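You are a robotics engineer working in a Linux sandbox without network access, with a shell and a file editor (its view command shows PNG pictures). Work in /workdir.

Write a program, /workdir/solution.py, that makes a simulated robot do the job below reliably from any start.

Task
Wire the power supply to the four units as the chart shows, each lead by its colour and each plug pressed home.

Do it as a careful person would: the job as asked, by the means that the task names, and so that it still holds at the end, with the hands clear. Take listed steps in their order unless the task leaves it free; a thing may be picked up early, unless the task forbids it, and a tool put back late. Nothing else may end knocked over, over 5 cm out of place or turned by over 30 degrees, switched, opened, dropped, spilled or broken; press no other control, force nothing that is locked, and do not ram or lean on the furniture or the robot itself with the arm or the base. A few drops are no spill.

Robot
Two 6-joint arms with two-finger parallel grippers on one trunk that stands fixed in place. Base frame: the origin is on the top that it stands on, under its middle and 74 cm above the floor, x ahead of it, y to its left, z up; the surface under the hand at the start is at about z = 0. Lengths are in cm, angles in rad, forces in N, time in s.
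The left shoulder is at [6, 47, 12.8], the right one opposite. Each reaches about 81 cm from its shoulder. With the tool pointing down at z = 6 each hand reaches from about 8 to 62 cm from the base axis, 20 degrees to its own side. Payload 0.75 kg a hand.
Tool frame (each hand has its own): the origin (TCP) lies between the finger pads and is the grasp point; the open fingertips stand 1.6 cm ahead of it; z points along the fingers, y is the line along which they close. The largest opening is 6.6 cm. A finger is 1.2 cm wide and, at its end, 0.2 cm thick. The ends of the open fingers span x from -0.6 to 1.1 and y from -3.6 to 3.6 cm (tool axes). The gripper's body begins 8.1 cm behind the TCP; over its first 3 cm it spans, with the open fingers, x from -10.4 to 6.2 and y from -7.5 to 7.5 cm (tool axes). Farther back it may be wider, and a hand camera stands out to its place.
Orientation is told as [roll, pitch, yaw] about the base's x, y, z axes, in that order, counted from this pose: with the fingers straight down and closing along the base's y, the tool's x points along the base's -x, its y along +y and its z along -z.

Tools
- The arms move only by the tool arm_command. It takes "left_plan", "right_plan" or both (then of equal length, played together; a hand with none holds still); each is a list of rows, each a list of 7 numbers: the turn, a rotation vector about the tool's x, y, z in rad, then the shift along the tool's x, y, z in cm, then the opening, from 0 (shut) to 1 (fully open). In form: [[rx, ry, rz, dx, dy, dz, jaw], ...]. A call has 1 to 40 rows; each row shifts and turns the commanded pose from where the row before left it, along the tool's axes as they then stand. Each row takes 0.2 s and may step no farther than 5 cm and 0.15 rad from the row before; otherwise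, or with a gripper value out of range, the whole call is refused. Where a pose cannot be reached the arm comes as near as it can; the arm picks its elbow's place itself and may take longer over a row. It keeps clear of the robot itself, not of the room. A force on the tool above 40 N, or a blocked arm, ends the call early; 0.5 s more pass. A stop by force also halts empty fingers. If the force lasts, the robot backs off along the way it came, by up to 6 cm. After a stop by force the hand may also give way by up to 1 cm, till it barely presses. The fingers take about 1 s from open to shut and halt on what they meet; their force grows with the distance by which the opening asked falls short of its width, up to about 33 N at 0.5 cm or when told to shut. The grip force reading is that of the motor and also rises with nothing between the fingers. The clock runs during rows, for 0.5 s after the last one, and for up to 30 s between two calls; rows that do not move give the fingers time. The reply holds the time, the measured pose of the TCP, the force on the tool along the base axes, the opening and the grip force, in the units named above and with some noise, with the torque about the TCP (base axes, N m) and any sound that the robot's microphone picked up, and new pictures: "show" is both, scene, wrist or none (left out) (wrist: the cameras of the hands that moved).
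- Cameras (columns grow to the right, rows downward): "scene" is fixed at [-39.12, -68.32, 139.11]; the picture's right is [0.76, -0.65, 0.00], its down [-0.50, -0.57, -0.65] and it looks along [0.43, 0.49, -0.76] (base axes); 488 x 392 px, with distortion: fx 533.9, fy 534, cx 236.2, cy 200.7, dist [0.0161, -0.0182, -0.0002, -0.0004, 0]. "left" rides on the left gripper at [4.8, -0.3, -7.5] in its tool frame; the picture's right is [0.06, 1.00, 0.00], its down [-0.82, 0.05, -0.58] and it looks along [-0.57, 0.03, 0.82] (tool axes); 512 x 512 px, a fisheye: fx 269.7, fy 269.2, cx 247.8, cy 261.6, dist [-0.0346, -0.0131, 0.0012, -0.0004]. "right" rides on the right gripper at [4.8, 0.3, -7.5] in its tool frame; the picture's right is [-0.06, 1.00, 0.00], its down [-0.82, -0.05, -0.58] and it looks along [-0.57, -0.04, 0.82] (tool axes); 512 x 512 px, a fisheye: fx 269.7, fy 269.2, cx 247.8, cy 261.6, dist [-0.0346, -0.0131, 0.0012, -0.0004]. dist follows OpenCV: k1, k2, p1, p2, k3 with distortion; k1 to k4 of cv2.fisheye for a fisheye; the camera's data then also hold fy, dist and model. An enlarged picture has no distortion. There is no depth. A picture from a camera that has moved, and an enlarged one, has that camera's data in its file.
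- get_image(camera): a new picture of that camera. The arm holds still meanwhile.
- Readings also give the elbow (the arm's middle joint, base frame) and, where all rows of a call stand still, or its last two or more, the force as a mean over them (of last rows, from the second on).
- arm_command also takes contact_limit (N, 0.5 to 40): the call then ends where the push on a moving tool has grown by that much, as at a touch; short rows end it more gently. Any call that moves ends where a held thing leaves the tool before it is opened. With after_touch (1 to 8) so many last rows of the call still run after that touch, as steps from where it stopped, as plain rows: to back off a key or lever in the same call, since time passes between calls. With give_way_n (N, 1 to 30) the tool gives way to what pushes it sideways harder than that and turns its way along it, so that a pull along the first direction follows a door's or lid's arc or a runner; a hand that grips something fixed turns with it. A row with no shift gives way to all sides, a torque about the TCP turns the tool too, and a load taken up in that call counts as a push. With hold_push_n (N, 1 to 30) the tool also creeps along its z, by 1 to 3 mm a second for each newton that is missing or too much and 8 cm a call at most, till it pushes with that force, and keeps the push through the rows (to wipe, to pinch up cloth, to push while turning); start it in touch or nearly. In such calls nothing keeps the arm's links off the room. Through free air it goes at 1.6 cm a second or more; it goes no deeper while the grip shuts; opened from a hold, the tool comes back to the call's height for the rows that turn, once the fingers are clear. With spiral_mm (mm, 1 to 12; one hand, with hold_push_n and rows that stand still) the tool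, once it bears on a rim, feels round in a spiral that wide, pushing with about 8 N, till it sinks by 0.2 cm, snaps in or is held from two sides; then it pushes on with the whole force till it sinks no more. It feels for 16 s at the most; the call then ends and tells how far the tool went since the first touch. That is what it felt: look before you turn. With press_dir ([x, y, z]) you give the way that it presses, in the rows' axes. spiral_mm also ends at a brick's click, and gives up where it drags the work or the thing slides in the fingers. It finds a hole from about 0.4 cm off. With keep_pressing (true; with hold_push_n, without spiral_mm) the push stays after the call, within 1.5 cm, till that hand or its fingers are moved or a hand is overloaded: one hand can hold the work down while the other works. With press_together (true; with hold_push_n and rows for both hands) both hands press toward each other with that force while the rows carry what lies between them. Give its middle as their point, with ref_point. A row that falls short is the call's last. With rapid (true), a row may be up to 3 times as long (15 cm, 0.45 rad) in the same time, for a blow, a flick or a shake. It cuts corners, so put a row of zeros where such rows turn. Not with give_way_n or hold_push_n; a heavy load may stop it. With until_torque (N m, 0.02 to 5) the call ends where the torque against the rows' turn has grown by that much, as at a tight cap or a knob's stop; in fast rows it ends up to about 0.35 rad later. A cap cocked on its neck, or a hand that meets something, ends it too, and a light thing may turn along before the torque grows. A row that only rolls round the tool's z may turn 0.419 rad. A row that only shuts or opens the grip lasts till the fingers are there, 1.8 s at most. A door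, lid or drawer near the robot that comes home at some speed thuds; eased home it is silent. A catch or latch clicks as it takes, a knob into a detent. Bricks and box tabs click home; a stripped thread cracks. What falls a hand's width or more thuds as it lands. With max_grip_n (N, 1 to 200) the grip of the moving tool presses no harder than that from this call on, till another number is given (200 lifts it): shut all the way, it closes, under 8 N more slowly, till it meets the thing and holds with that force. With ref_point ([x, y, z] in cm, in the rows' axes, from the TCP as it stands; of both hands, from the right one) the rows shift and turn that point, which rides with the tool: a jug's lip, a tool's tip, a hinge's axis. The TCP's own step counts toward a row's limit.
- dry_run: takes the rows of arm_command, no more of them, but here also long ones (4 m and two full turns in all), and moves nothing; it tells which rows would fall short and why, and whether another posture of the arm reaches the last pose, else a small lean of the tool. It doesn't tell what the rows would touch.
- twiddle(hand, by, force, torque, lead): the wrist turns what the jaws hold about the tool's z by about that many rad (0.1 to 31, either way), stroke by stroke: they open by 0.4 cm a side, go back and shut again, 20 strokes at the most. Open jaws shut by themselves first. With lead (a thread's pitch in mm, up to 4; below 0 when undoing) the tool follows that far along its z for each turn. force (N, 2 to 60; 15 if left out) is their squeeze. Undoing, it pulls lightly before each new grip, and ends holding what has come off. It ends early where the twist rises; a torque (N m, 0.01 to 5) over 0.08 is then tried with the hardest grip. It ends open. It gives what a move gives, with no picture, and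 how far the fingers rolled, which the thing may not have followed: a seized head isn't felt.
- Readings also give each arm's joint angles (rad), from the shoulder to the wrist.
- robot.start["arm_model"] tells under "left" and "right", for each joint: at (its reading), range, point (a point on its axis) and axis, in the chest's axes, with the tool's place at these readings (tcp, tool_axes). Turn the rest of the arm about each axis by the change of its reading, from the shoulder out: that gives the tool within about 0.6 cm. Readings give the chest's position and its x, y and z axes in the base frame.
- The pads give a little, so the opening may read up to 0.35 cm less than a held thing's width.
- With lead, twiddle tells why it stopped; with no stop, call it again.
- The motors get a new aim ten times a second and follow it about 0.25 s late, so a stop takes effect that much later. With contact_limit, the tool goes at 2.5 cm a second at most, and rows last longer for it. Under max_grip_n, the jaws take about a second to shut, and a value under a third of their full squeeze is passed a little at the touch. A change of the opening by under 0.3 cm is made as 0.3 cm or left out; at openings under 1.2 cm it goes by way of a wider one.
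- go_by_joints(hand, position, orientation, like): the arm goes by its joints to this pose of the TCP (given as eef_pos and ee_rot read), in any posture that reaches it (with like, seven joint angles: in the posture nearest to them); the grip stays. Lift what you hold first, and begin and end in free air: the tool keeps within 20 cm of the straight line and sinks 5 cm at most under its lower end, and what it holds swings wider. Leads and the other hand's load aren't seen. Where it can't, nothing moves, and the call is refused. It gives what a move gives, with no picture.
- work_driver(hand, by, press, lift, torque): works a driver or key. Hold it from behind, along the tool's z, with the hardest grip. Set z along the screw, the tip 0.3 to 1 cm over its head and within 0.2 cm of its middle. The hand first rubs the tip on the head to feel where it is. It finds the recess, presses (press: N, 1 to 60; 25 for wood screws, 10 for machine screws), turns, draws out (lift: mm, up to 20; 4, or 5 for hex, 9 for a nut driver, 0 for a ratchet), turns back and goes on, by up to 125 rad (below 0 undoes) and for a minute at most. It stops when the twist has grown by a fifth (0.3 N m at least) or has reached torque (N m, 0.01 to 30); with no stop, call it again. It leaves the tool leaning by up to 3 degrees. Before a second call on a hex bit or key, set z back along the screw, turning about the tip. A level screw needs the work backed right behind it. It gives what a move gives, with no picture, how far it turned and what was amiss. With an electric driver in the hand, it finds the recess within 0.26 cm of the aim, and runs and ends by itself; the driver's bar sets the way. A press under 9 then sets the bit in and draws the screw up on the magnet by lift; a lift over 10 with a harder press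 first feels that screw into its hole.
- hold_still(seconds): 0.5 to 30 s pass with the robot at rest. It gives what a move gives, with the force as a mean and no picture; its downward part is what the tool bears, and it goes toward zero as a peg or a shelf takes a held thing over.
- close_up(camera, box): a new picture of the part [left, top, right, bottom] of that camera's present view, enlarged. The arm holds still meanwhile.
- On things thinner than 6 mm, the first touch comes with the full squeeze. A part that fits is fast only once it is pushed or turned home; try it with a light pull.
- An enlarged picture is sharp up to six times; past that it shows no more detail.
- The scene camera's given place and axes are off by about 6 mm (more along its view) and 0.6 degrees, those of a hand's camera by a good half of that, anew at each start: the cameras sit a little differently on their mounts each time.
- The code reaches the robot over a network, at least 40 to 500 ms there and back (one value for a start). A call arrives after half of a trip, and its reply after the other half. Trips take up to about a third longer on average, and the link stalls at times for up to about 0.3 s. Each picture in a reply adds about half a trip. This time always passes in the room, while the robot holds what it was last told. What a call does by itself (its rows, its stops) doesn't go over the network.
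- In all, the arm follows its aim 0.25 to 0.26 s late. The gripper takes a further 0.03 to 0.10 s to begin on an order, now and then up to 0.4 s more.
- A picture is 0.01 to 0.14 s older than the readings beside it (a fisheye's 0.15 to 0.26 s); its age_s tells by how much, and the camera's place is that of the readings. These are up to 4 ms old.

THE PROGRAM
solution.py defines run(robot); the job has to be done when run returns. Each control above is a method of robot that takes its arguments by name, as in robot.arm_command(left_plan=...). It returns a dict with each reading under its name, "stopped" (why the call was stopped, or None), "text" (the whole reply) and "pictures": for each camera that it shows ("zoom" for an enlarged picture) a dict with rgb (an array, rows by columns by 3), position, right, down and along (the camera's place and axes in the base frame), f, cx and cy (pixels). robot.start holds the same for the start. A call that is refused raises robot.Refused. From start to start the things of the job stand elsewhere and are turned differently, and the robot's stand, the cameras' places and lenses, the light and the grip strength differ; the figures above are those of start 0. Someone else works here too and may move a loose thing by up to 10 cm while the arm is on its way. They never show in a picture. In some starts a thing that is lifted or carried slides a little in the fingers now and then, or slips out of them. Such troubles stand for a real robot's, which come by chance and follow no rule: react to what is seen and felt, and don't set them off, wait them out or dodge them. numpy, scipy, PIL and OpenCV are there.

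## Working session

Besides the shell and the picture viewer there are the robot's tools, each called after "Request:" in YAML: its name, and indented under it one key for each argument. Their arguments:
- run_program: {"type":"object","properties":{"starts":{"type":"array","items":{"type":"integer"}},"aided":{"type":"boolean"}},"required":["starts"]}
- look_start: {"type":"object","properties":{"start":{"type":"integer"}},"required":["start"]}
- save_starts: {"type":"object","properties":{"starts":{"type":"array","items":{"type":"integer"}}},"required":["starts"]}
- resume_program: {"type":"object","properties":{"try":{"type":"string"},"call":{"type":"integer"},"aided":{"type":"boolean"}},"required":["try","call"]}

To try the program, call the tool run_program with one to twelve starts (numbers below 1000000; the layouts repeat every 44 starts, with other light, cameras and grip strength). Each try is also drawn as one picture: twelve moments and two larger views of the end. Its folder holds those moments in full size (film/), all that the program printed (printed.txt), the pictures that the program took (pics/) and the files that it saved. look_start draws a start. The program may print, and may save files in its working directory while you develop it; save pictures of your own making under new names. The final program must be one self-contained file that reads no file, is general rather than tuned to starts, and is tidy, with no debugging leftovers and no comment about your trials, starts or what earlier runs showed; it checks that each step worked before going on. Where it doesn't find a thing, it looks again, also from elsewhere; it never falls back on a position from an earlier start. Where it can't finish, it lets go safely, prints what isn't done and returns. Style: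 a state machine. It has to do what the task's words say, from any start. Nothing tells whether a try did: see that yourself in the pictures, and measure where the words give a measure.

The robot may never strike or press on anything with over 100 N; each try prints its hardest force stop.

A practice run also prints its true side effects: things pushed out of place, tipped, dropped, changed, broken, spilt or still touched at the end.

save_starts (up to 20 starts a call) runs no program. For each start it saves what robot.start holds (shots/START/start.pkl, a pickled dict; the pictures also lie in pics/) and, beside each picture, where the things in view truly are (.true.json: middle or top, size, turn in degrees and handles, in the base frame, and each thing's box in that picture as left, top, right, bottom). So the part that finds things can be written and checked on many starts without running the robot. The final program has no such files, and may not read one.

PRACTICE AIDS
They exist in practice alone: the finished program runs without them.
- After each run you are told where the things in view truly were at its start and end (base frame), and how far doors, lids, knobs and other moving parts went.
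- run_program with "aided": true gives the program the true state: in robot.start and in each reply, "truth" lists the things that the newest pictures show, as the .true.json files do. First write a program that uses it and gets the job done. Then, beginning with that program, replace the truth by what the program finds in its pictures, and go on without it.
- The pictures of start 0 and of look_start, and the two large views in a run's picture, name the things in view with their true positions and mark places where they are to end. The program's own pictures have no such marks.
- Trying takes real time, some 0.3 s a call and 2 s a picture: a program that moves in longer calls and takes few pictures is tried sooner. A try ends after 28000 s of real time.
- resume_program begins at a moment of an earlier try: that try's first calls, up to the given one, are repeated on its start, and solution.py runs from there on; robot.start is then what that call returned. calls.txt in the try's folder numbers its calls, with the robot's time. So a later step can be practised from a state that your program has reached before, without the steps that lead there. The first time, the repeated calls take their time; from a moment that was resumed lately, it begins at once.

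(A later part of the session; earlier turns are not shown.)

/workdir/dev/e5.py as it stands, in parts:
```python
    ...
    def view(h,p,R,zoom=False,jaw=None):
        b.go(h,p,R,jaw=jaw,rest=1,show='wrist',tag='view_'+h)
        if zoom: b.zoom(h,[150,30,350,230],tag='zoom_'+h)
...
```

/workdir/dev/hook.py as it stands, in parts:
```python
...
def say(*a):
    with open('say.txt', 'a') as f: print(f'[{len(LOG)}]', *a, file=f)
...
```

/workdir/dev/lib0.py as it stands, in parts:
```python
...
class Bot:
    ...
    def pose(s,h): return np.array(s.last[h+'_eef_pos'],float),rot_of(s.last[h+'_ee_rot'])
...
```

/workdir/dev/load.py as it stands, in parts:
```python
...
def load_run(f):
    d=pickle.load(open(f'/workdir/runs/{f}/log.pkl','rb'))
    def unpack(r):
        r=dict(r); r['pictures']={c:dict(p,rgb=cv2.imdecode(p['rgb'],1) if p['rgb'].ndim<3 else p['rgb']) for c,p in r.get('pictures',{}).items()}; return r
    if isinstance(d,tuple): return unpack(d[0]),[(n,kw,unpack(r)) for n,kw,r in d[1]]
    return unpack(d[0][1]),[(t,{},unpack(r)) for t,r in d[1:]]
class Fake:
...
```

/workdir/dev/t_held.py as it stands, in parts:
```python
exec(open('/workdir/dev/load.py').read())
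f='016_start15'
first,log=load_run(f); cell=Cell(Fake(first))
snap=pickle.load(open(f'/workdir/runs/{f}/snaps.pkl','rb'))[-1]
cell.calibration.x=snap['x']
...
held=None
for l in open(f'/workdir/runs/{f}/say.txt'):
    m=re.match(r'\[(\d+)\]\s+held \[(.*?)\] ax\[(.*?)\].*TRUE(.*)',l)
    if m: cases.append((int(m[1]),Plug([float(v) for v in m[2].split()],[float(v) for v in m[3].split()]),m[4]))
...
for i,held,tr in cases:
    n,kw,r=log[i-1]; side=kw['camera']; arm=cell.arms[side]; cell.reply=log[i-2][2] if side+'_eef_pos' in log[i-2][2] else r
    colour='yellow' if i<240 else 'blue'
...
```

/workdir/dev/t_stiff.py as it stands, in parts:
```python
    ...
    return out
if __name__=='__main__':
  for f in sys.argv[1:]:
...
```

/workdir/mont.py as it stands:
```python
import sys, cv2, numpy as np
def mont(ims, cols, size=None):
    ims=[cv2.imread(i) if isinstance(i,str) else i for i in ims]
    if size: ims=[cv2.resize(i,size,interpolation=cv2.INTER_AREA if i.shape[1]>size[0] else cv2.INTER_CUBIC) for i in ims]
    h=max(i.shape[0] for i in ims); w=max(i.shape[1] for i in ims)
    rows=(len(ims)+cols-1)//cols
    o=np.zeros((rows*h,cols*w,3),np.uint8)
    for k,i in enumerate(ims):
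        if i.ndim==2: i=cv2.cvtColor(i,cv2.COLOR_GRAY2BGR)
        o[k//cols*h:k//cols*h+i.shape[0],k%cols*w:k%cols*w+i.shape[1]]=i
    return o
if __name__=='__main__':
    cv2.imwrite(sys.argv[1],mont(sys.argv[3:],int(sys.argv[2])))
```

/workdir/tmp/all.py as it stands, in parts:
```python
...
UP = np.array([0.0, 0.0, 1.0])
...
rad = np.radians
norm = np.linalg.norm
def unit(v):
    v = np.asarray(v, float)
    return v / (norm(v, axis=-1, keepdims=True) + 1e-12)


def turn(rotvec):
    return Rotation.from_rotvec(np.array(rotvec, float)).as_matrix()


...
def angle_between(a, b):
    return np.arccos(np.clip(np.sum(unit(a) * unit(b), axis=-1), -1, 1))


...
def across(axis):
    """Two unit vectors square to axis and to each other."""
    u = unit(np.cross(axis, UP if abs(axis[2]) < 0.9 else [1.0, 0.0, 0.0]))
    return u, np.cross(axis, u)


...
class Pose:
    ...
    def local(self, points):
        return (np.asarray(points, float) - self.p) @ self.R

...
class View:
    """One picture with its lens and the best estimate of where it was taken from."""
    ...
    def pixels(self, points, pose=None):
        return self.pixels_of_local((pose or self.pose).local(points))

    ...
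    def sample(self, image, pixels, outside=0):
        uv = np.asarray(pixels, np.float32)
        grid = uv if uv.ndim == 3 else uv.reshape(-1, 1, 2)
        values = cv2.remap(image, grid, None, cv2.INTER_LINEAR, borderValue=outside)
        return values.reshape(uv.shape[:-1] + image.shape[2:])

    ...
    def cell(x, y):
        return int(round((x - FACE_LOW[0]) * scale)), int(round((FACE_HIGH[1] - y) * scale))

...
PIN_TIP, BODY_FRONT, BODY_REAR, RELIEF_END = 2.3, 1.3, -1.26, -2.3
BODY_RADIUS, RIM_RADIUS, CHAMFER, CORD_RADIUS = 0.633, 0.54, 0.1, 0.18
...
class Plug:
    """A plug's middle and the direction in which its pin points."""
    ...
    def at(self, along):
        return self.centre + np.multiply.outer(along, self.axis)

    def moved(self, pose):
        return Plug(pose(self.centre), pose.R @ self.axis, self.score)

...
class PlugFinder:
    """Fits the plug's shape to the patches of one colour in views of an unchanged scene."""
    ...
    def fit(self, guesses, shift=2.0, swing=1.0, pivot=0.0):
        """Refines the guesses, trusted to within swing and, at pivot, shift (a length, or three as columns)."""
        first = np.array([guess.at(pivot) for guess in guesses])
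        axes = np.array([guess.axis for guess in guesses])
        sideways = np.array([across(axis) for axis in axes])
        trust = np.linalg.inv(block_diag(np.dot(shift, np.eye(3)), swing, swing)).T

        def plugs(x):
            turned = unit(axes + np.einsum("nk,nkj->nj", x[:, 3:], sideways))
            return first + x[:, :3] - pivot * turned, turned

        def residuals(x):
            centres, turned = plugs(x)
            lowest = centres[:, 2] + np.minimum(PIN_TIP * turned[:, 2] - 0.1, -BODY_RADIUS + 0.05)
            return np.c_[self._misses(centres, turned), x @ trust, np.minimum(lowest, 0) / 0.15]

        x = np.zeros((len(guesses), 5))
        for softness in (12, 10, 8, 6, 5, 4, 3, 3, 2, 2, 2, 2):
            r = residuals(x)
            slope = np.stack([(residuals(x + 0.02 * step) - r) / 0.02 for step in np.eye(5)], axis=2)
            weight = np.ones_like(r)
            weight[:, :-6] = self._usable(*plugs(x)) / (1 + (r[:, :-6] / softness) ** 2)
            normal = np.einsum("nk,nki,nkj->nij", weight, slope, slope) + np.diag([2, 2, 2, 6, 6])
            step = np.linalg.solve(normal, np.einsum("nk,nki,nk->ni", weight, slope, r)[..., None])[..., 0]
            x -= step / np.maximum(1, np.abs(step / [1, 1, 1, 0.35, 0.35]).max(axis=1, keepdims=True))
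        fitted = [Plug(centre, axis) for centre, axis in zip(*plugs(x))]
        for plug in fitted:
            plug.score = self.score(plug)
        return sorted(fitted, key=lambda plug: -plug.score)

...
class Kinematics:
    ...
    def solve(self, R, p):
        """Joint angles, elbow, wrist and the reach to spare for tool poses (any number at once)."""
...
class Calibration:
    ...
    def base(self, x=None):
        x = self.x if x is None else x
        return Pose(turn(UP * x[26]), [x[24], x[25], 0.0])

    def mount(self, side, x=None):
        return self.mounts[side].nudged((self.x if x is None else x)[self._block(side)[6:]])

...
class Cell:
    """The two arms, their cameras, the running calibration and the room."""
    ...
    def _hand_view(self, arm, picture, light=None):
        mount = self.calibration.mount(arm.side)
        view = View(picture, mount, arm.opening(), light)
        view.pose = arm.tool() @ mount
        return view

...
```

View /workdir/tmp/m.png

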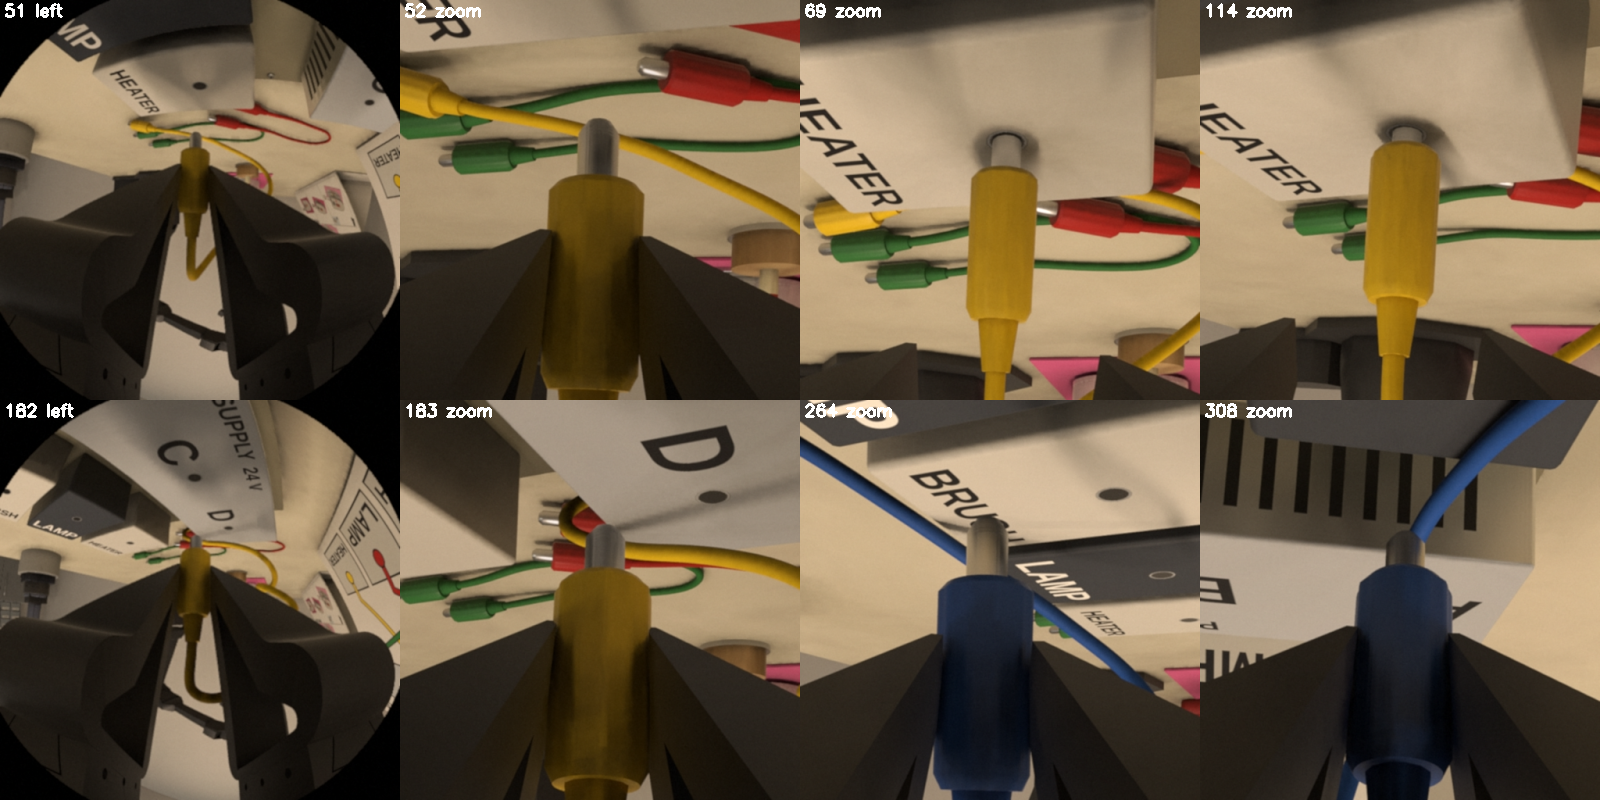

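```bash
cd /workdir && sed -i "s/cell.reply=log\[i-2\]\[2\] if side+'_eef_pos' in log\[i-2\]\[2\] else r/cell.reply=log[i-3][2]/" dev/t_held.py && python dev/t_held.py
```

```text
52 [('22.9', np.float64(0.73)), ('23.5', np.float64(0.73)), ('15.6', np.float64(0.71))] [0.52 0.01 0.71] [ 0.5  -0.    0.87]  [29.8, 0.8, 9.5] y-19 t2 [19.6, -9.6, 1.1] y117 t69
98 [('46.3', np.float64(0.87)), ('28.9', np.float64(0.79)), ('17.5', np.float64(0.75))] [ 1.28 -0.03 -0.12] [0.17 0.03 0.98]  [30.0, 0.7, 9.7] y-13 t3 [19.1, -4.3, 1.0] y95 t72
135 [('26.0', np.float64(0.69)), ('9.5', np.float64(0.64)), ('8.7', np.float64(0.63))] [ 0.58 -0.01  0.72] [0.56 0.06 0.83]  [30.1, 0.9, 6.5] y-10 t4 [39.8, 6.7, 10.2] y-112 t0
183 [('38.5', np.float64(0.87)), ('34.3', np.float64(0.85)), ('22.7', np.float64(0.77))] [ 0.93 -0.01 -0.1 ] [ 0.23 -0.    0.97]  [35.9, -4.7, 1.3] y9 t61 [40.0, 6.8, 10.1] y-137 t13
200 [('33.6', np.float64(0.8)), ('33.3', np.float64(0.79)), ('31.6', np.float64(0.79))] [ 0.83  0.04 -0.1 ] [ 0.33 -0.05  0.94]  [35.8, -4.8, 1.2] y14 t62 [39.9, 6.9, 9.6] y-135 t12
217 [('25.8', np.float64(0.85)), ('25.9', np.float64(0.84)), ('21.2', np.float64(0.83))] [0.67 0.06 0.1 ] [ 0.45 -0.05  0.89]  [35.9, -4.8, 1.2] y9 t62 [40.1, 6.8, 11.0] y-135 t12
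264 [('5.6', np.float64(0.92)), ('3.6', np.float64(0.92)), ('3.7', np.float64(0.92))] [0.05 0.01 1.6 ] [ 0.87 -0.02  0.49]  [31.5, 20.7, 9.8] y-26 t3 [21.6, 19.6, 1.3] y73 t61
308 [('3.4', np.float64(0.89)), ('5.2', np.float64(0.88)), ('6.7', np.float64(0.88))] [0.12 0.06 1.61] [ 0.66 -0.03  0.75]  [31.5, 20.4, 9.5] y52 t14 [23.6, 26.1, 1.4] y179 t57
354 [('13.8', np.float64(0.83)), ('15.0', np.float64(0.83)), ('6.9', np.float64(0.82))] [0.18 0.05 0.89] [ 0.66 -0.03  0.75]  [28.3, 25.5, 1.7] y53 t46 [31.5, 20.5, 9.8] y175 t6
```

View /workdir/tmp/m.png

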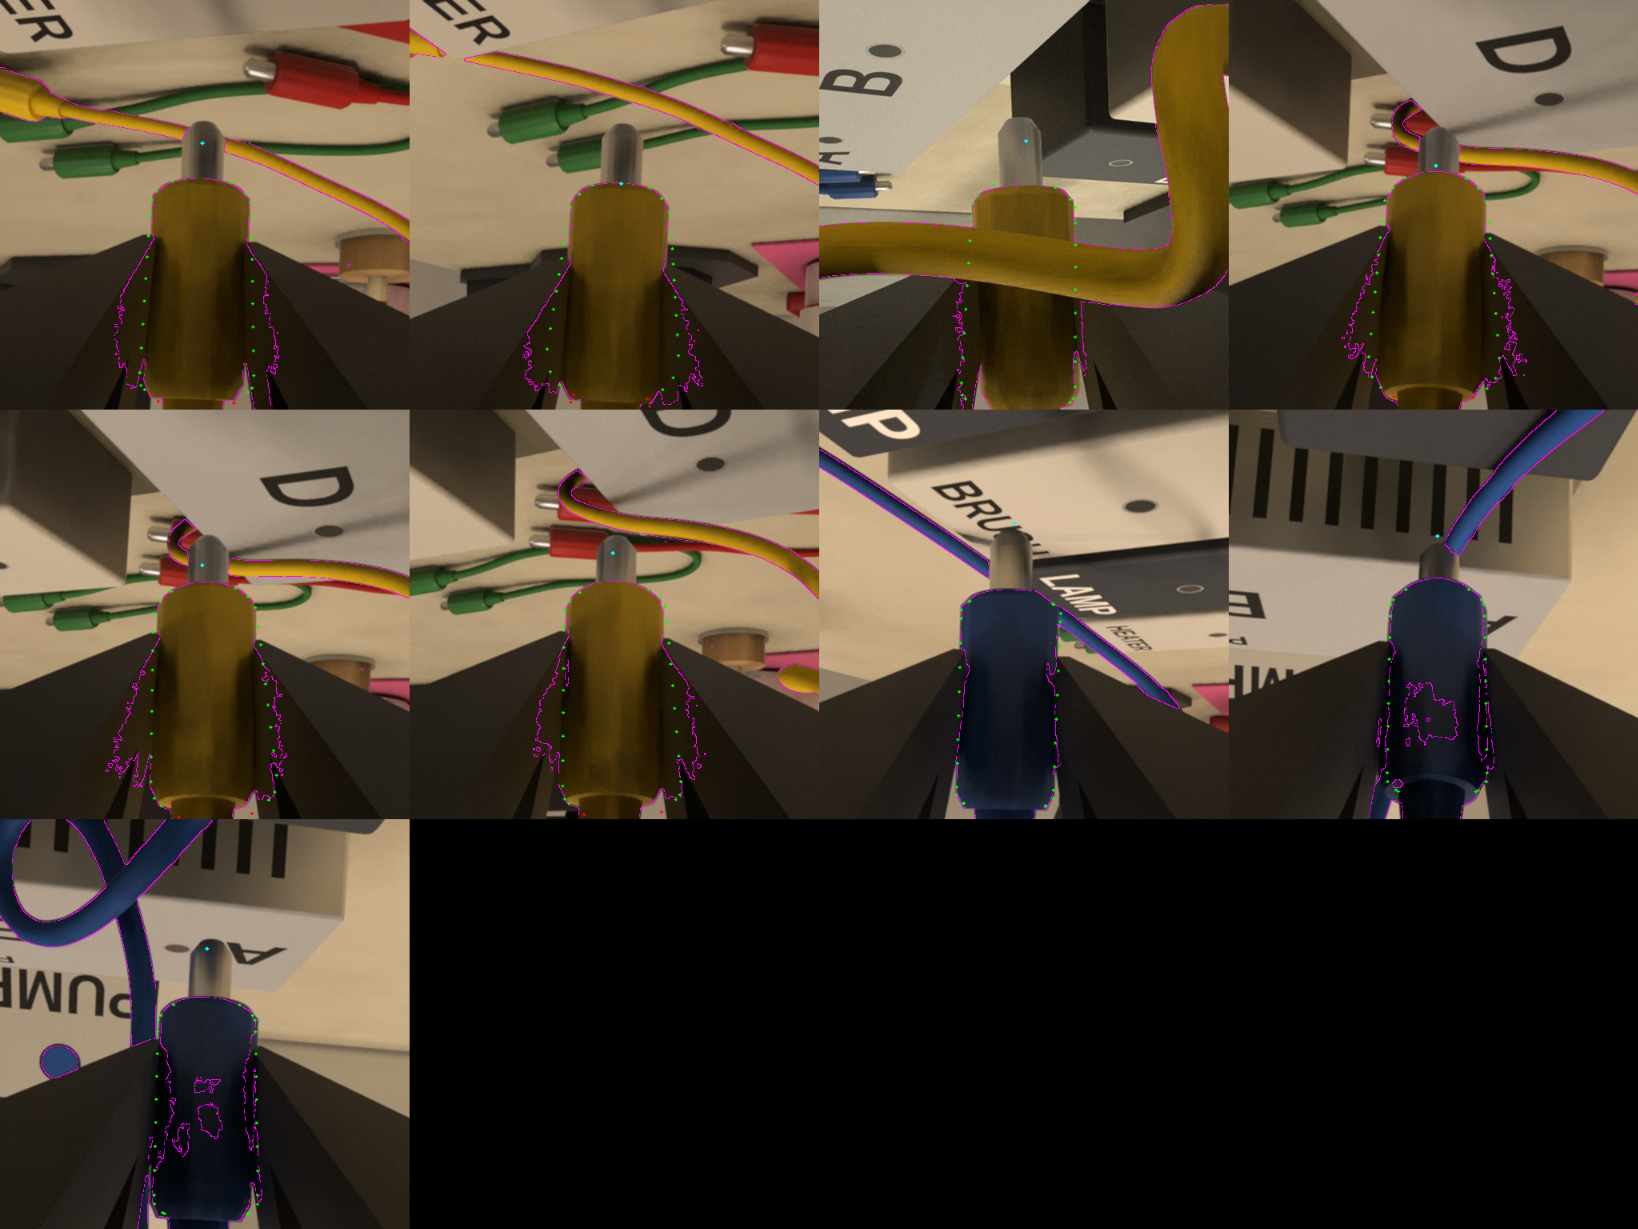

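```bash
cd /workdir && cat > dev/t_edge.py <<'EOF'
exec(open('/workdir/dev/load.py').read())
import re
PIN_RADIUS=0.3
SIDE_MARKS=np.array([(s,BODY_RADIUS) for s in np.linspace(-1.06,1.1,9)]+[(1.8,.3),(2.0,.3),(-1.7,.349),(-1.9,.326),(-2.1,.303)])
ENDS=[((PIN_TIP,.18),(PIN_TIP-.17,.3),(35,55,72,90)),((BODY_FRONT,RIM_RADIUS),(BODY_FRONT-CHAMFER,BODY_RADIUS),(25,45,62,75,85)),((BODY_REAR,RIM_RADIUS),(BODY_REAR+CHAMFER,BODY_RADIUS),(20,35,50,62)),((RELIEF_END,.28),(RELIEF_END+.01,.28),(40,))]
def edges(centres,axes,eye):
    c,a=centres[:,None],axes[:,None]
    side=unit(np.cross(a,unit(centres-eye)[:,None]))
    P=[];N=[]
    for sg in (1,-1):
        P.append(c+SIDE_MARKS[:,:1]*a+sg*SIDE_MARKS[:,1:]*side); N.append(sg*side+0*P[-1])
    for (s1,r1),(s0,r0),angs in ENDS:
        b=rad(np.unique(np.r_[angs,180-np.array(angs)]))[:,None]
        sight=unit(c+s1*a-eye); ahead=np.sign(s1)*unit(a-np.sum(a*sight,axis=2,keepdims=True)*sight)
        out=np.cos(b)*side+np.sin(b)*ahead
        lw=np.sum(out*a,axis=2,keepdims=True); radial=out-lw*a
        face=np.abs(lw)*abs(s1-s0)>norm(radial,axis=2,keepdims=True)*(r0-r1)
        P.append(c+np.where(face,s1,s0)*a+np.where(face,r1,r0)*unit(radial)); N.append(out)
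    return np.concatenate(P,1),np.concatenate(N,1)
def polish(view,guesses,trust,pivot=0.):
    img=np.sqrt(cv2.GaussianBlur(view.rgb.astype(np.float32),(0,0),1.0)+4)
    first=np.array([g.at(pivot) for g in guesses]); axes=np.array([g.axis for g in guesses]); sw=np.array([across(a) for a in axes])
    def plugs(x):
        t=unit(axes+np.einsum('nk,nkj->nj',x[:,3:],sw)); return first+x[:,:3]-pivot*t,t
    def pix(x): return view.pixels(edges(*plugs(x),view.pose.p)[0])
    x=np.zeros((len(guesses),5)); steps=np.arange(-12,12.1,.5)
    for soft in (5,4,3,2,2,1.5,1.2,1,1,1):
        P,N=edges(*plugs(x),view.pose.p); px=view.pixels(P); n=unit(view.pixels(P+.01*N)-px)
        line=px[:,:,None]+steps[:,None]*n[:,:,None]
        prof=view.sample(img,line.reshape(len(x),-1,2)).reshape(*line.shape[:3],3)
        g=norm(prof[:,:,4:]-prof[:,:,:-4],axis=-1); off=steps[2:-2]
        g=g*(g>=ndimage.maximum_filter1d(g,7,axis=-1))
        inside=np.all((line[:,:,[0,-1]]>0)&(line[:,:,[0,-1]]<view.size-1),axis=(2,3))
        ev=g/(g+.6)/(1+(off/(1.5*soft))**2)*inside[...,None]
        k=ev.argmax(-1); w=ev.max(-1); r=-off[k]
        S=np.stack([np.sum((pix(x+.01*s)-px)*n,-1)/.01 for s in np.eye(5)],2)
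        H=np.einsum('nk,nki,nkj->nij',w/soft**2,S,S)+trust; b=np.einsum('nk,nki,nk->ni',w/soft**2,S,r)+x@trust
        x-=np.linalg.solve(H,b[...,None])[...,0]
    out=[Plug(c,a,s) for c,a,s in zip(*plugs(x),w.mean(1))]
    return sorted(out,key=lambda p:-p.score)
if __name__=='__main__':
  f='016_start15'
  first,log=load_run(f); cell=Cell(Fake(first))
  snap=pickle.load(open(f'/workdir/runs/{f}/snaps.pkl','rb'))[-1]
  cell.calibration.x=snap['x']
  cases=[]
  for l in open(f'/workdir/runs/{f}/say.txt'):
    m=re.match(r'\[(\d+)\]\s+held \[(.*?)\] ax\[(.*?)\].*TRUE(.*)',l)
    if m: cases.append((int(m[1]),Plug([float(v) for v in m[2].split()],[float(v) for v in m[3].split()]),m[4]))
  ims=[]
  for i,held,tr in cases:
    n,kw,r=log[i-1]; side=kw['camera']; arm=cell.arms[side]; cell.reply=log[i-3][2]
    wide=cell._hand_view(arm,log[i-2][2]['pictures'][side])
    z=View(r['pictures']['zoom'],light=wide.light); z.pose=arm.tool()@cell.calibration.mount(side)
    tool=arm.tool(); guess=held.moved(tool); closing=tool.R[:,1]
    gs=[]
    for s in rad(np.arange(-24,25,4)):
        ax=turn(closing*s)@guess.axis
        for d in (-.3,0,.3): gs.append(Plug(guess.at(1.3)-1.3*ax+d*unit(guess.at(1.3)-z.pose.p),ax))
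    t=time.time(); out=polish(z,gs,np.diag([1/.3**2]*3+[1/.2**2]*2),1.3)
    sw=lambda p: np.degrees(np.cross(guess.axis,p.axis)@closing)
    print(i,[(f'{sw(p):.1f}',round(float(p.score),2)) for p in out[:12:2]],f'tilt {np.degrees(angle_between(out[0].axis,-UP)):.1f}',tool.local(out[0].centre),'dtip',(out[0].tip-guess.tip),tr,round(time.time()-t,2))
    im=z.rgb[...,::-1].copy(); im=(255*(im/255.)**.7).astype(np.uint8)
    for p in z.pixels(edges(out[0].centre[None],out[0].axis[None],z.pose.p)[0][0]): cv2.circle(im,tuple(np.round(p*16).astype(int).tolist()),20,(255,0,255),-1,cv2.LINE_AA,4)
    ims.append(im[100:,140:380])
  while len(ims)%5: ims.append(0*ims[0])
  cv2.imwrite('tmp/m.png',cv2.resize(np.vstack([np.hstack(ims[i:i+5]) for i in range(0,len(ims),5)]),None,fx=1.4,fy=1.4))
EOF
python dev/t_edge.py
```

```text
52 [('-9.8', 0.41), ('-9.9', 0.41), ('-9.8', 0.41), ('-9.9', 0.41), ('-9.7', 0.41), ('-9.6', 0.41)] tilt 9.4 [0.19 0.01 1.32] dtip [-0.13 -0.34 -0.03]  [29.8, 0.8, 9.5] y-19 t2 [19.6, -9.6, 1.1] y117 t69 0.14
98 [('-10.8', 0.46), ('-10.8', 0.45), ('-10.9', 0.42), ('-10.9', 0.42), ('-11.0', 0.42), ('-11.1', 0.41)] tilt 11.1 [0.62 0.01 0.89] dtip [-0.1  -0.13  0.07]  [30.0, 0.7, 9.7] y-13 t3 [19.1, -4.3, 1.0] y95 t72 0.15
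135 [('-6.7', 0.41), ('-6.7', 0.41), ('-6.8', 0.4), ('-6.7', 0.4), ('-6.7', 0.4), ('21.4', 0.4)] tilt 7.5 [0.19 0.02 1.58] dtip [-0.08  0.18  0.06]  [30.1, 0.9, 6.5] y-10 t4 [39.8, 6.7, 10.2] y-112 t0 0.15
183 [('-19.2', 0.44), ('-19.2', 0.44), ('-19.2', 0.44), ('-19.3', 0.43), ('-19.3', 0.42), ('-15.6', 0.41)] tilt 18.9 [0.4  0.02 0.87] dtip [-0.26 -0.45  0.  ]  [35.9, -4.7, 1.3] y9 t61 [40.0, 6.8, 10.1] y-137 t13 0.17
200 [('-18.0', 0.45), ('-18.0', 0.44), ('-18.1', 0.44), ('-18.0', 0.44), ('-18.0', 0.44), ('-18.0', 0.44)] tilt 18.8 [0.39 0.02 0.77] dtip [-0.22 -0.42  0.04]  [35.8, -4.8, 1.2] y14 t62 [39.9, 6.9, 9.6] y-135 t12 0.15
217 [('-17.3', 0.43), ('-17.3', 0.42), ('-17.3', 0.41), ('-17.8', 0.41), ('-13.3', 0.4), ('-13.4', 0.4)] tilt 18.5 [0.39 0.02 0.75] dtip [-0.22 -0.42  0.04]  [35.9, -4.8, 1.2] y9 t62 [40.1, 6.8, 11.0] y-135 t12 0.19
264 [('-8.8', 0.42), ('-8.9', 0.42), ('-8.7', 0.41), ('-8.8', 0.41), ('-9.4', 0.4), ('-8.8', 0.4)] tilt 8.1 [0.09 0.01 1.74] dtip [-0.22 -0.43 -0.09]  [31.5, 20.7, 9.8] y-26 t3 [21.6, 19.6, 1.3] y73 t61 0.18
308 [('-15.6', 0.46), ('-15.4', 0.46), ('-15.7', 0.45), ('-15.4', 0.44), ('-10.1', 0.42), ('-10.1', 0.41)] tilt 18.0 [0.4  0.02 1.21] dtip [0.36 0.05 0.04]  [31.5, 20.4, 9.5] y52 t14 [23.6, 26.1, 1.4] y179 t57 0.18
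354 [('-12.4', 0.48), ('-12.3', 0.48), ('-12.6', 0.47), ('-12.4', 0.47), ('-12.3', 0.47), ('-12.3', 0.47)] tilt 12.1 [0.12 0.03 1.1 ] dtip [ 0.5   0.07 -0.03]  [28.3, 25.5, 1.7] y53 t46 [31.5, 20.5, 9.8] y175 t6 0.19
```

View /workdir/tmp/m.png

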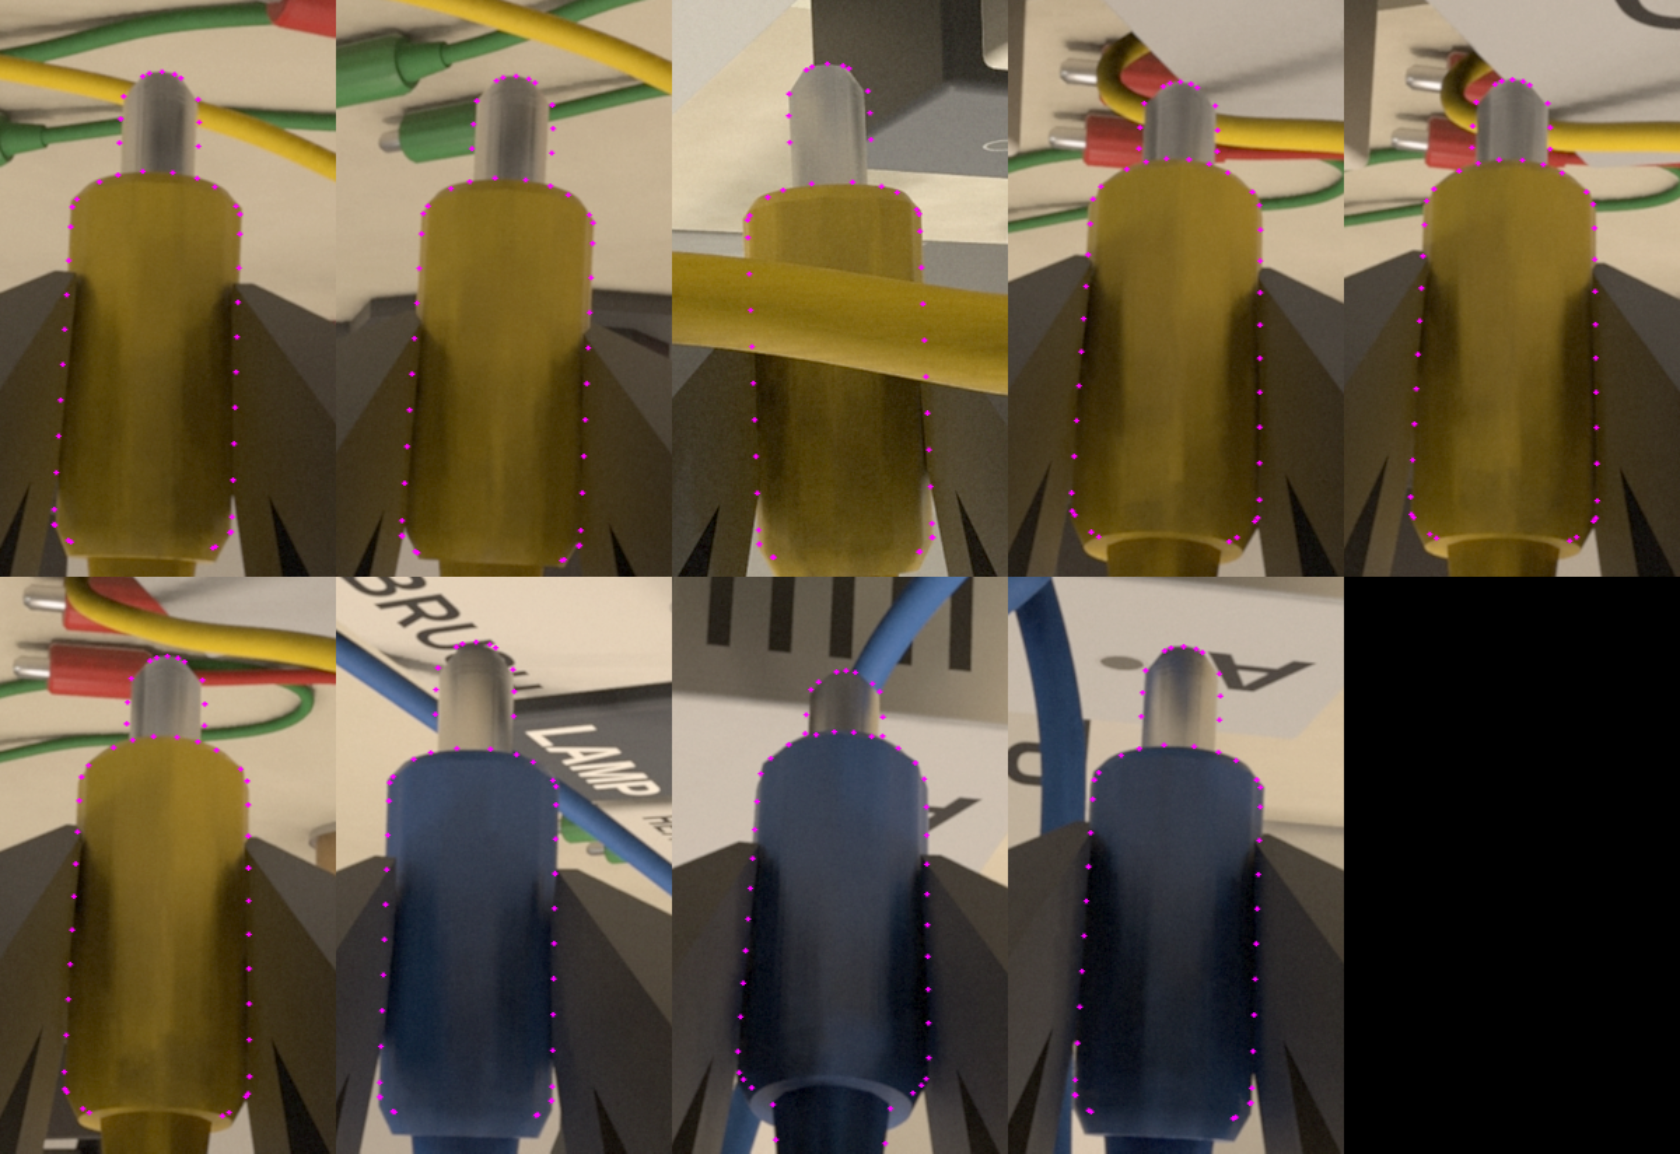

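```bash
cd /workdir && python - <<'EOF'
exec(open('/workdir/dev/load.py').read())
first,log=load_run('016_start15')
z=[i+1 for i,(n,kw,r) in enumerate(log) if n=='close_up']; print(z)
ims=[]
for i in (43,128,255,114):
    im=log[i-1][2]['pictures']['zoom']['rgb'][...,::-1]; im=(255*(im/255.)**.7).astype(np.uint8)
    ims.append(cv2.resize(im[:,156:356],None,fx=2.1,fy=2.1,interpolation=cv2.INTER_CUBIC))
cv2.imwrite('tmp/m.png',np.hstack(ims))
EOF
```

```text
[43, 52, 69, 86, 89, 98, 114, 128, 135, 154, 176, 183, 200, 217, 255, 264, 279, 296, 299, 308, 324, 342, 345, 354, 368]
```

View /workdir/tmp/m.png

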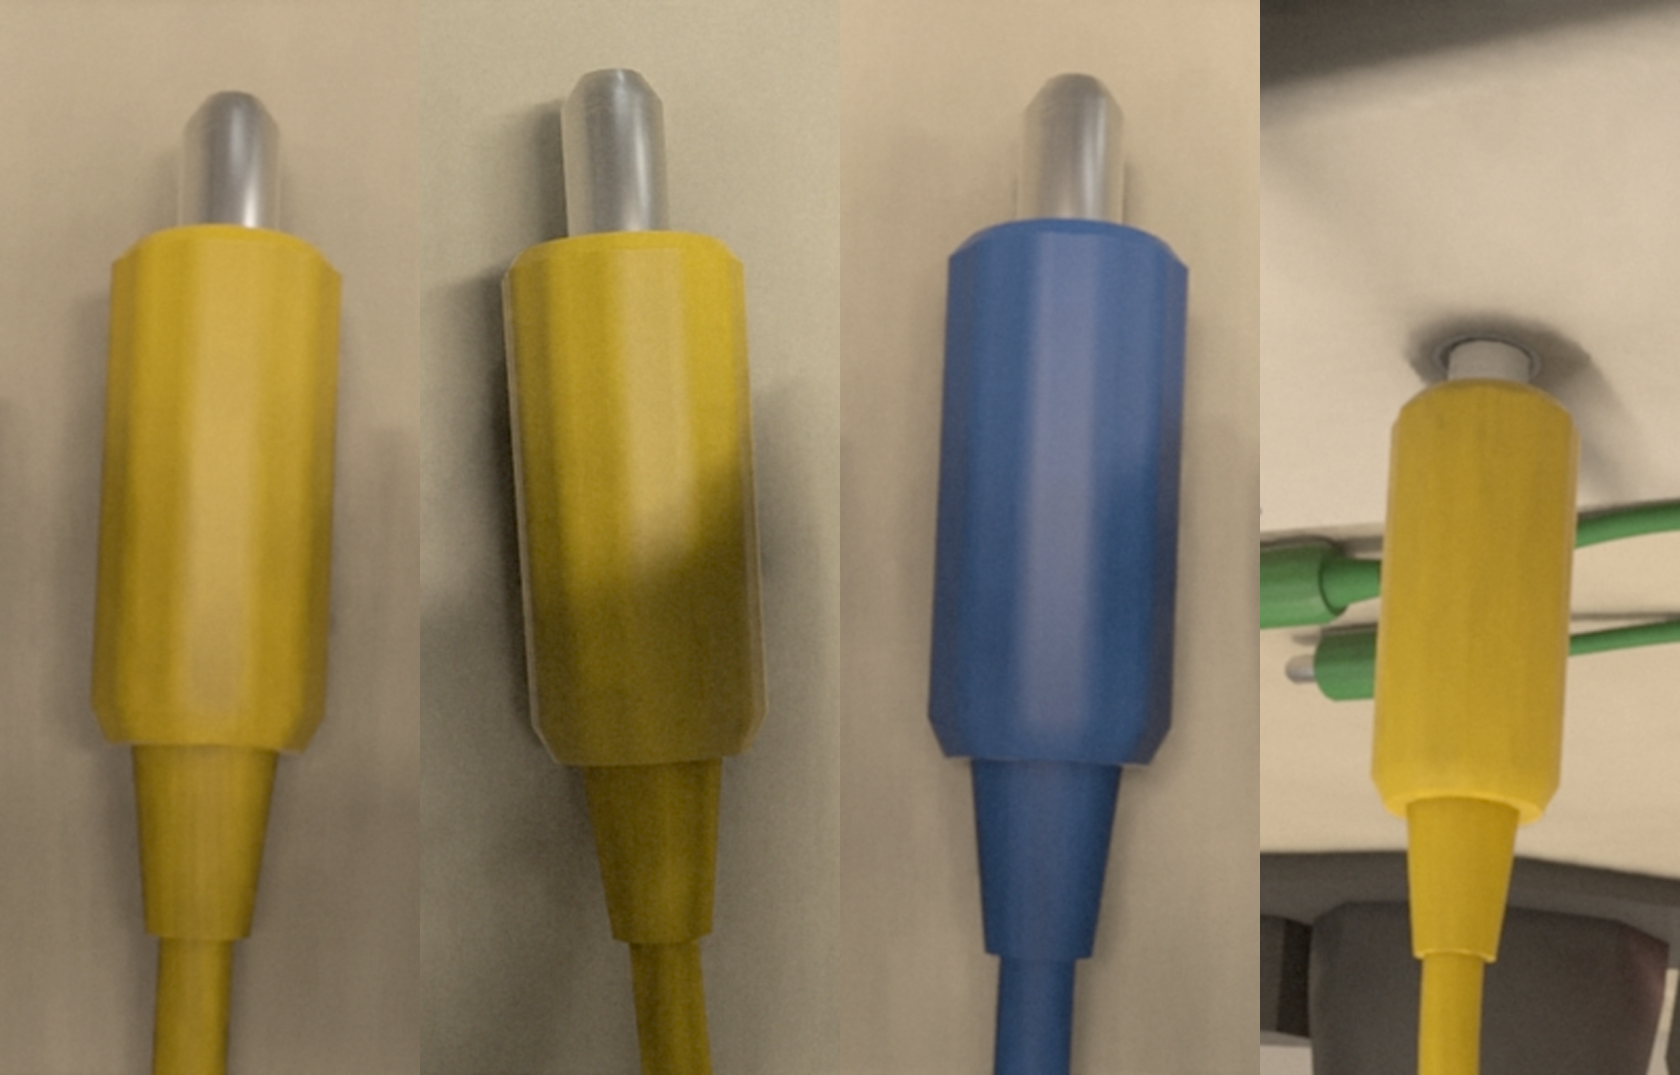

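```bash
cd /workdir && cat > dev/t_shape.py <<'EOF'
import re
src=open('/workdir/dev/t_edge.py').read().split("if __name__")[0]; exec(src)
names='rtip ltip rpin front cf rf rb rear cr rr r1 r2'.split()
th=np.array([.15,.22,.275,1.3,.1,.55,.64,-1.3,.2,.55,.4,.28])
def setshape(t):
    global SIDE_MARKS,ENDS
    rtip,ltip,rpin,front,cf,rf,rb,rear,cr,rr,r1,r2=t
    SIDE_MARKS=np.array([(s,rb) for s in np.linspace(-1.0,1.1,9)]+[(1.75,rpin),(1.95,rpin)]+[(s,r1+(r2-r1)*(s-rear)/(-2.3-rear)) for s in (-1.7,-1.9,-2.1)])
    ENDS=[((2.3,rtip),(2.3-ltip,rpin),(15,35,55,72,90)),((front,rf),(front-cf,rb),(25,45,62,75,85)),((rear,rr),(rear+cr,rb),(12,25,45,62,80)),((-2.3,r2),(-2.29,r2),(40,))]
f='016_start15'
first,log=load_run(f); cell=Cell(Fake(first))
cell.calibration.x=pickle.load(open(f'/workdir/runs/{f}/snaps.pkl','rb'))[-1]['x']
cases=[]
for l in open(f'/workdir/runs/{f}/say.txt'):
    m=re.match(r'\[(\d+)\]\s+(held|loose|inspect \w+) \[(.*?)\] ax\[(.*?)\].*TRUE(.*)',l)
    if not m or log[int(m[1])-1][0]!='close_up': continue
    i=int(m[1]); n,kw,r=log[i-1]; side=kw['camera']; arm=cell.arms[side]; cell.reply=log[i-3][2]
    z=View(r['pictures']['zoom']); z.pose=arm.tool()@cell.calibration.mount(side)
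    g=Plug([float(v) for v in m[3].split()],[float(v) for v in m[4].split()])
    if m[2]=='held': g=g.moved(arm.tool())
    else:
        wide=cell._hand_view(arm,log[i-2][2]['pictures'][side]); z2=View(r['pictures']['zoom'],light=wide.light); z2.pose=z.pose
        g=PlugFinder([z2],'yellow' if i<240 else 'blue',cell.calibration.base()).fit([g],1.,.2)[0]
    cases.append([i,m[2],z,g,arm.tool().R[:,1],m[5],g])
def solve_all():
    for c in cases:
        i,kind,z,g,closing,tr,_=c; gs=[]
        for s in rad(np.arange(-20,21,5)):
            ax=turn(closing*s)@g.axis
            for d in (-.3,0,.3): gs.append(Plug(g.at(1.3)-1.3*ax+d*unit(g.at(1.3)-z.pose.p),ax))
        c[6]=polish(z,gs,np.diag([1/.5**2]*3+[1/.4**2]*2),1.3)[0]
for it in range(6):
    setshape(th); solve_all(); H=np.eye(12)/.03**2; b=np.zeros(12)
    for i,kind,z,g,closing,tr,p in cases:
        img=np.sqrt(cv2.GaussianBlur(z.rgb.astype(np.float32),(0,0),1.0)+4); setshape(th)
        P,N=edges(p.centre[None],p.axis[None],z.pose.p); px=z.pixels(P)[0]; n=unit(z.pixels(P+.01*N)[0]-px)
        steps=np.arange(-7,7.1,.25); line=px[:,None]+steps[:,None]*n[:,None]; prof=z.sample(img,line)
        gr=norm(prof[:,8:]-prof[:,:-8],axis=-1); off=steps[4:-4]; gr=gr*(gr>=ndimage.maximum_filter1d(gr,13,axis=-1))
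        ev=gr/(gr+.6)/(1+(off/2.5)**2)*np.all((line[:,[0,-1]]>0)&(line[:,[0,-1]]<511),axis=(1,2))[:,None]; w=ev.max(1); r=off[ev.argmax(1)]
        s_al=(P[0]-p.centre)@p.axis
        if kind=='held': w=w*((s_al>.6)|(s_al<-.95))
        if kind.startswith('insp') or i in (86,89,176,296,299,342,345): w=w*(s_al<1.5)
        cols=[]
        for k in range(12):
            setshape(th+.005*np.eye(12)[k]); cols.append(np.sum((z.pixels(edges(p.centre[None],p.axis[None],z.pose.p)[0])[0]-px)*n,1)/.005)
        setshape(th); A=np.array(cols).T; u,v=across(p.axis); cols=[]
        for d in [np.r_[e,0,0,0] for e in np.eye(3)]+[np.r_[0,0,0,u],np.r_[0,0,0,v]]:
            cols.append(np.sum((z.pixels(edges((p.centre+.005*d[:3])[None],unit(p.axis+.005*d[3:])[None],z.pose.p)[0])[0]-px)*n,1)/.005)
        B=np.array(cols).T*np.sqrt(w)[:,None]; A=A*np.sqrt(w)[:,None]; r=r*np.sqrt(w)
        Pj=np.eye(len(r))-B@np.linalg.pinv(B); H+=A.T@Pj@A; b+=A.T@Pj@r
    th=th+np.linalg.solve(H,b); print(dict(zip(names,th.round(3).tolist())),np.mean([c[6].score for c in cases]).round(3))
print(np.sqrt(np.diag(np.linalg.inv(H))).round(3).tolist())
setshape(th); solve_all()
for i,kind,z,g,closing,tr,p in cases: print(i,kind,p.centre,p.axis,f'tilt {np.degrees(angle_between(p.axis,-UP)):.1f} s {p.score:.2f}','dtip',p.tip-g.tip,tr)
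EOF
python dev/t_shape.py
```

```text
{'rtip': 0.161, 'ltip': 0.188, 'rpin': 0.277, 'front': 1.323, 'cf': 0.095, 'rf': 0.57, 'rb': 0.644, 'rear': -1.303, 'cr': 0.198, 'rr': 0.552, 'r1': 0.402, 'r2': 0.284} 0.53
{'rtip': 0.164, 'ltip': 0.182, 'rpin': 0.277, 'front': 1.346, 'cf': 0.105, 'rf': 0.575, 'rb': 0.646, 'rear': -1.313, 'cr': 0.2, 'rr': 0.547, 'r1': 0.401, 'r2': 0.288} 0.544
{'rtip': 0.165, 'ltip': 0.176, 'rpin': 0.278, 'front': 1.349, 'cf': 0.106, 'rf': 0.575, 'rb': 0.645, 'rear': -1.325, 'cr': 0.211, 'rr': 0.546, 'r1': 0.399, 'r2': 0.287} 0.558
{'rtip': 0.163, 'ltip': 0.174, 'rpin': 0.277, 'front': 1.358, 'cf': 0.112, 'rf': 0.571, 'rb': 0.646, 'rear': -1.336, 'cr': 0.217, 'rr': 0.541, 'r1': 0.398, 'r2': 0.287} 0.566
{'rtip': 0.156, 'ltip': 0.172, 'rpin': 0.276, 'front': 1.356, 'cf': 0.113, 'rf': 0.571, 'rb': 0.645, 'rear': -1.345, 'cr': 0.224, 'rr': 0.536, 'r1': 0.397, 'r2': 0.286} 0.572
{'rtip': 0.159, 'ltip': 0.166, 'rpin': 0.276, 'front': 1.362, 'cf': 0.119, 'rf': 0.569, 'rb': 0.647, 'rear': -1.348, 'cr': 0.227, 'rr': 0.535, 'r1': 0.397, 'r2': 0.286} 0.573
[0.011, 0.009, 0.002, 0.01, 0.008, 0.006, 0.002, 0.006, 0.005, 0.005, 0.005, 0.004]
43 loose [33.43 32.67  0.4 ] [-0.99  0.17 -0.01] tilt 89.6 s 0.65 dtip [-0.04  0.02 -0.38]  [32.9, 32.7, 0.7] y81 t90 [32.2, 28.6, 0.7] y81 t90
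52 held [30.16  0.65  9.57] [-0.03 -0.05 -1.  ] tilt 3.0 s 0.54 dtip [-0.13 -0.32 -0.04]  [29.8, 0.8, 9.5] y-19 t2 [19.6, -9.6, 1.1] y117 t69
69 inspect HEATER [30.16  0.37  6.62] [ 0.03  0.06 -1.  ] tilt 3.9 s 0.69 dtip [-0.16 -0.46 -0.13]  [29.8, 0.6, 6.6] y-12 t8 [19.8, -9.6, 0.7] y97 t90
86 loose [30.11  0.53  6.68] [ 0.07  0.13 -0.99] tilt 8.4 s 0.67 dtip [0.01 0.03 0.03]  [29.7, 0.6, 6.6] y-12 t10 [19.8, -9.6, 0.7] y97 t90
89 loose [30.05  0.48  6.62] [ 0.07  0.12 -0.99] tilt 7.9 s 0.67 dtip [-0.14 -0.23 -0.05]  [29.7, 0.6, 6.6] y-12 t10 [19.8, -9.6, 0.7] y97 t90
98 held [30.32  0.62  9.74] [-0.01 -0.07 -1.  ] tilt 3.8 s 0.49 dtip [-0.15 -0.2   0.01]  [30.0, 0.7, 9.7] y-13 t3 [19.1, -4.3, 1.0] y95 t72
114 inspect HEATER [30.43  0.92  6.48] [-0.1  -0.13 -0.99] tilt 9.3 s 0.58 dtip [-0.18 -0.33 -0.1 ]  [30.0, 0.9, 6.4] y-11 t2 [19.3, -4.4, 0.7] y70 t90
128 loose [15.93 -2.12  0.52] [-0.94  0.35 -0.01] tilt 89.2 s 0.65 dtip [ 0.04  0.02 -0.28]  [29.8, 0.8, 6.4] y-12 t5 [15.6, -2.1, 0.7] y70 t90
135 held [40.08  6.99 10.16] [ 0.01 -0.02 -1.  ] tilt 1.4 s 0.47 dtip [-0.09  0.24  0.01]  [30.1, 0.9, 6.5] y-10 t4 [39.8, 6.7, 10.2] y-112 t0
154 inspect C [40.33  6.75  6.53] [-0.1 -0.  -1. ] tilt 5.6 s 0.58 dtip [ 0.01 -0.03 -0.05]  [30.1, 0.9, 6.5] y-10 t5 [40.0, 6.8, 6.6] y-119 t5
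176 loose [40.15  6.45  6.44] [-0.    0.04 -1.  ] tilt 2.3 s 0.60 dtip [-0.11 -0.44 -0.07]  [31.8, -3.9, 1.7] y10 t45 [39.8, 6.5, 6.6] y-121 t4
183 held [40.44  6.64  9.97] [-0.11 -0.2  -0.97] tilt 13.4 s 0.49 dtip [-0.22 -0.38  0.01]  [35.9, -4.7, 1.3] y9 t61 [40.0, 6.8, 10.1] y-137 t13
200 held [40.31  6.84  9.51] [-0.14 -0.19 -0.97] tilt 13.4 s 0.51 dtip [-0.21 -0.41  0.02]  [35.8, -4.8, 1.2] y14 t62 [39.9, 6.9, 9.6] y-135 t12
217 held [40.54  6.62 10.9 ] [-0.08 -0.2  -0.98] tilt 12.7 s 0.52 dtip [-0.21 -0.42  0.01]  [35.9, -4.8, 1.2] y9 t62 [40.1, 6.8, 11.0] y-135 t12
255 loose [37.99 43.81  0.36] [-0.94 -0.33 -0.01] tilt 89.3 s 0.74 dtip [-0.02  0.01 -0.35]  [37.4, 43.8, 0.7] y110 t90 [38.8, 39.9, 0.7] y110 t90
264 held [31.96 20.59  9.81] [-0.03 -0.04 -1.  ] tilt 3.0 s 0.49 dtip [-0.14 -0.29 -0.03]  [31.5, 20.7, 9.8] y-26 t3 [21.6, 19.6, 1.3] y73 t61
279 inspect PUMP [31.93 20.17  6.31] [-0.02  0.06 -1.  ] tilt 3.6 s 0.58 dtip [-0.18 -0.35 -0.15]  [31.5, 20.5, 6.5] y-23 t4 [21.2, 19.8, 1.1] y49 t65
296 loose [32.08 20.34  6.42] [-0.03  0.12 -0.99] tilt 7.4 s 0.49 dtip [ 0.12 -0.42 -0.12]  [31.5, 20.5, 6.5] y-23 t4 [21.2, 19.8, 1.1] y49 t65
299 loose [32.06 20.3   6.37] [-0.03  0.12 -0.99] tilt 7.2 s 0.51 dtip [ 0.13 -0.4  -0.12]  [31.5, 20.5, 6.5] y-23 t4 [21.2, 19.8, 1.1] y49 t65
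308 held [32.07 20.32  9.61] [ 0.23 -0.   -0.97] tilt 13.1 s 0.50 dtip [0.35 0.06 0.01]  [31.5, 20.4, 9.5] y52 t14 [23.6, 26.1, 1.4] y179 t57
324 inspect PUMP [31.62 20.51  6.67] [ 0.21  0.   -0.98] tilt 12.1 s 0.53 dtip [ 0.2  -0.02 -0.01]  [31.0, 20.6, 6.7] y55 t12 [25.5, 26.0, 1.5] y144 t55
342 loose [26.07 25.86  1.32] [-0.75  0.39 -0.52] tilt 58.4 s 0.59 dtip [ 0.11 -0.07 -0.12]  [31.0, 20.6, 6.7] y55 t12 [25.5, 26.0, 1.5] y144 t55
345 loose [26.01 25.91  1.4 ] [-0.73  0.38 -0.57] tilt 55.0 s 0.58 dtip [ 0.13 -0.07 -0.18]  [31.0, 20.6, 6.7] y55 t12 [25.5, 26.0, 1.5] y144 t55
354 held [32.15 20.29  9.76] [ 0.11 -0.01 -0.99] tilt 6.2 s 0.57 dtip [0.32 0.06 0.  ]  [28.3, 25.5, 1.7] y53 t46 [31.5, 20.5, 9.8] y175 t6
368 inspect PUMP [32.12 20.39  6.35] [-0.05  0.04 -1.  ] tilt 3.8 s 0.61 dtip [ 0.39 -0.02 -0.07]  [28.4, 25.4, 1.8] y22 t41 [31.5, 20.5, 6.4] y169 t3
```

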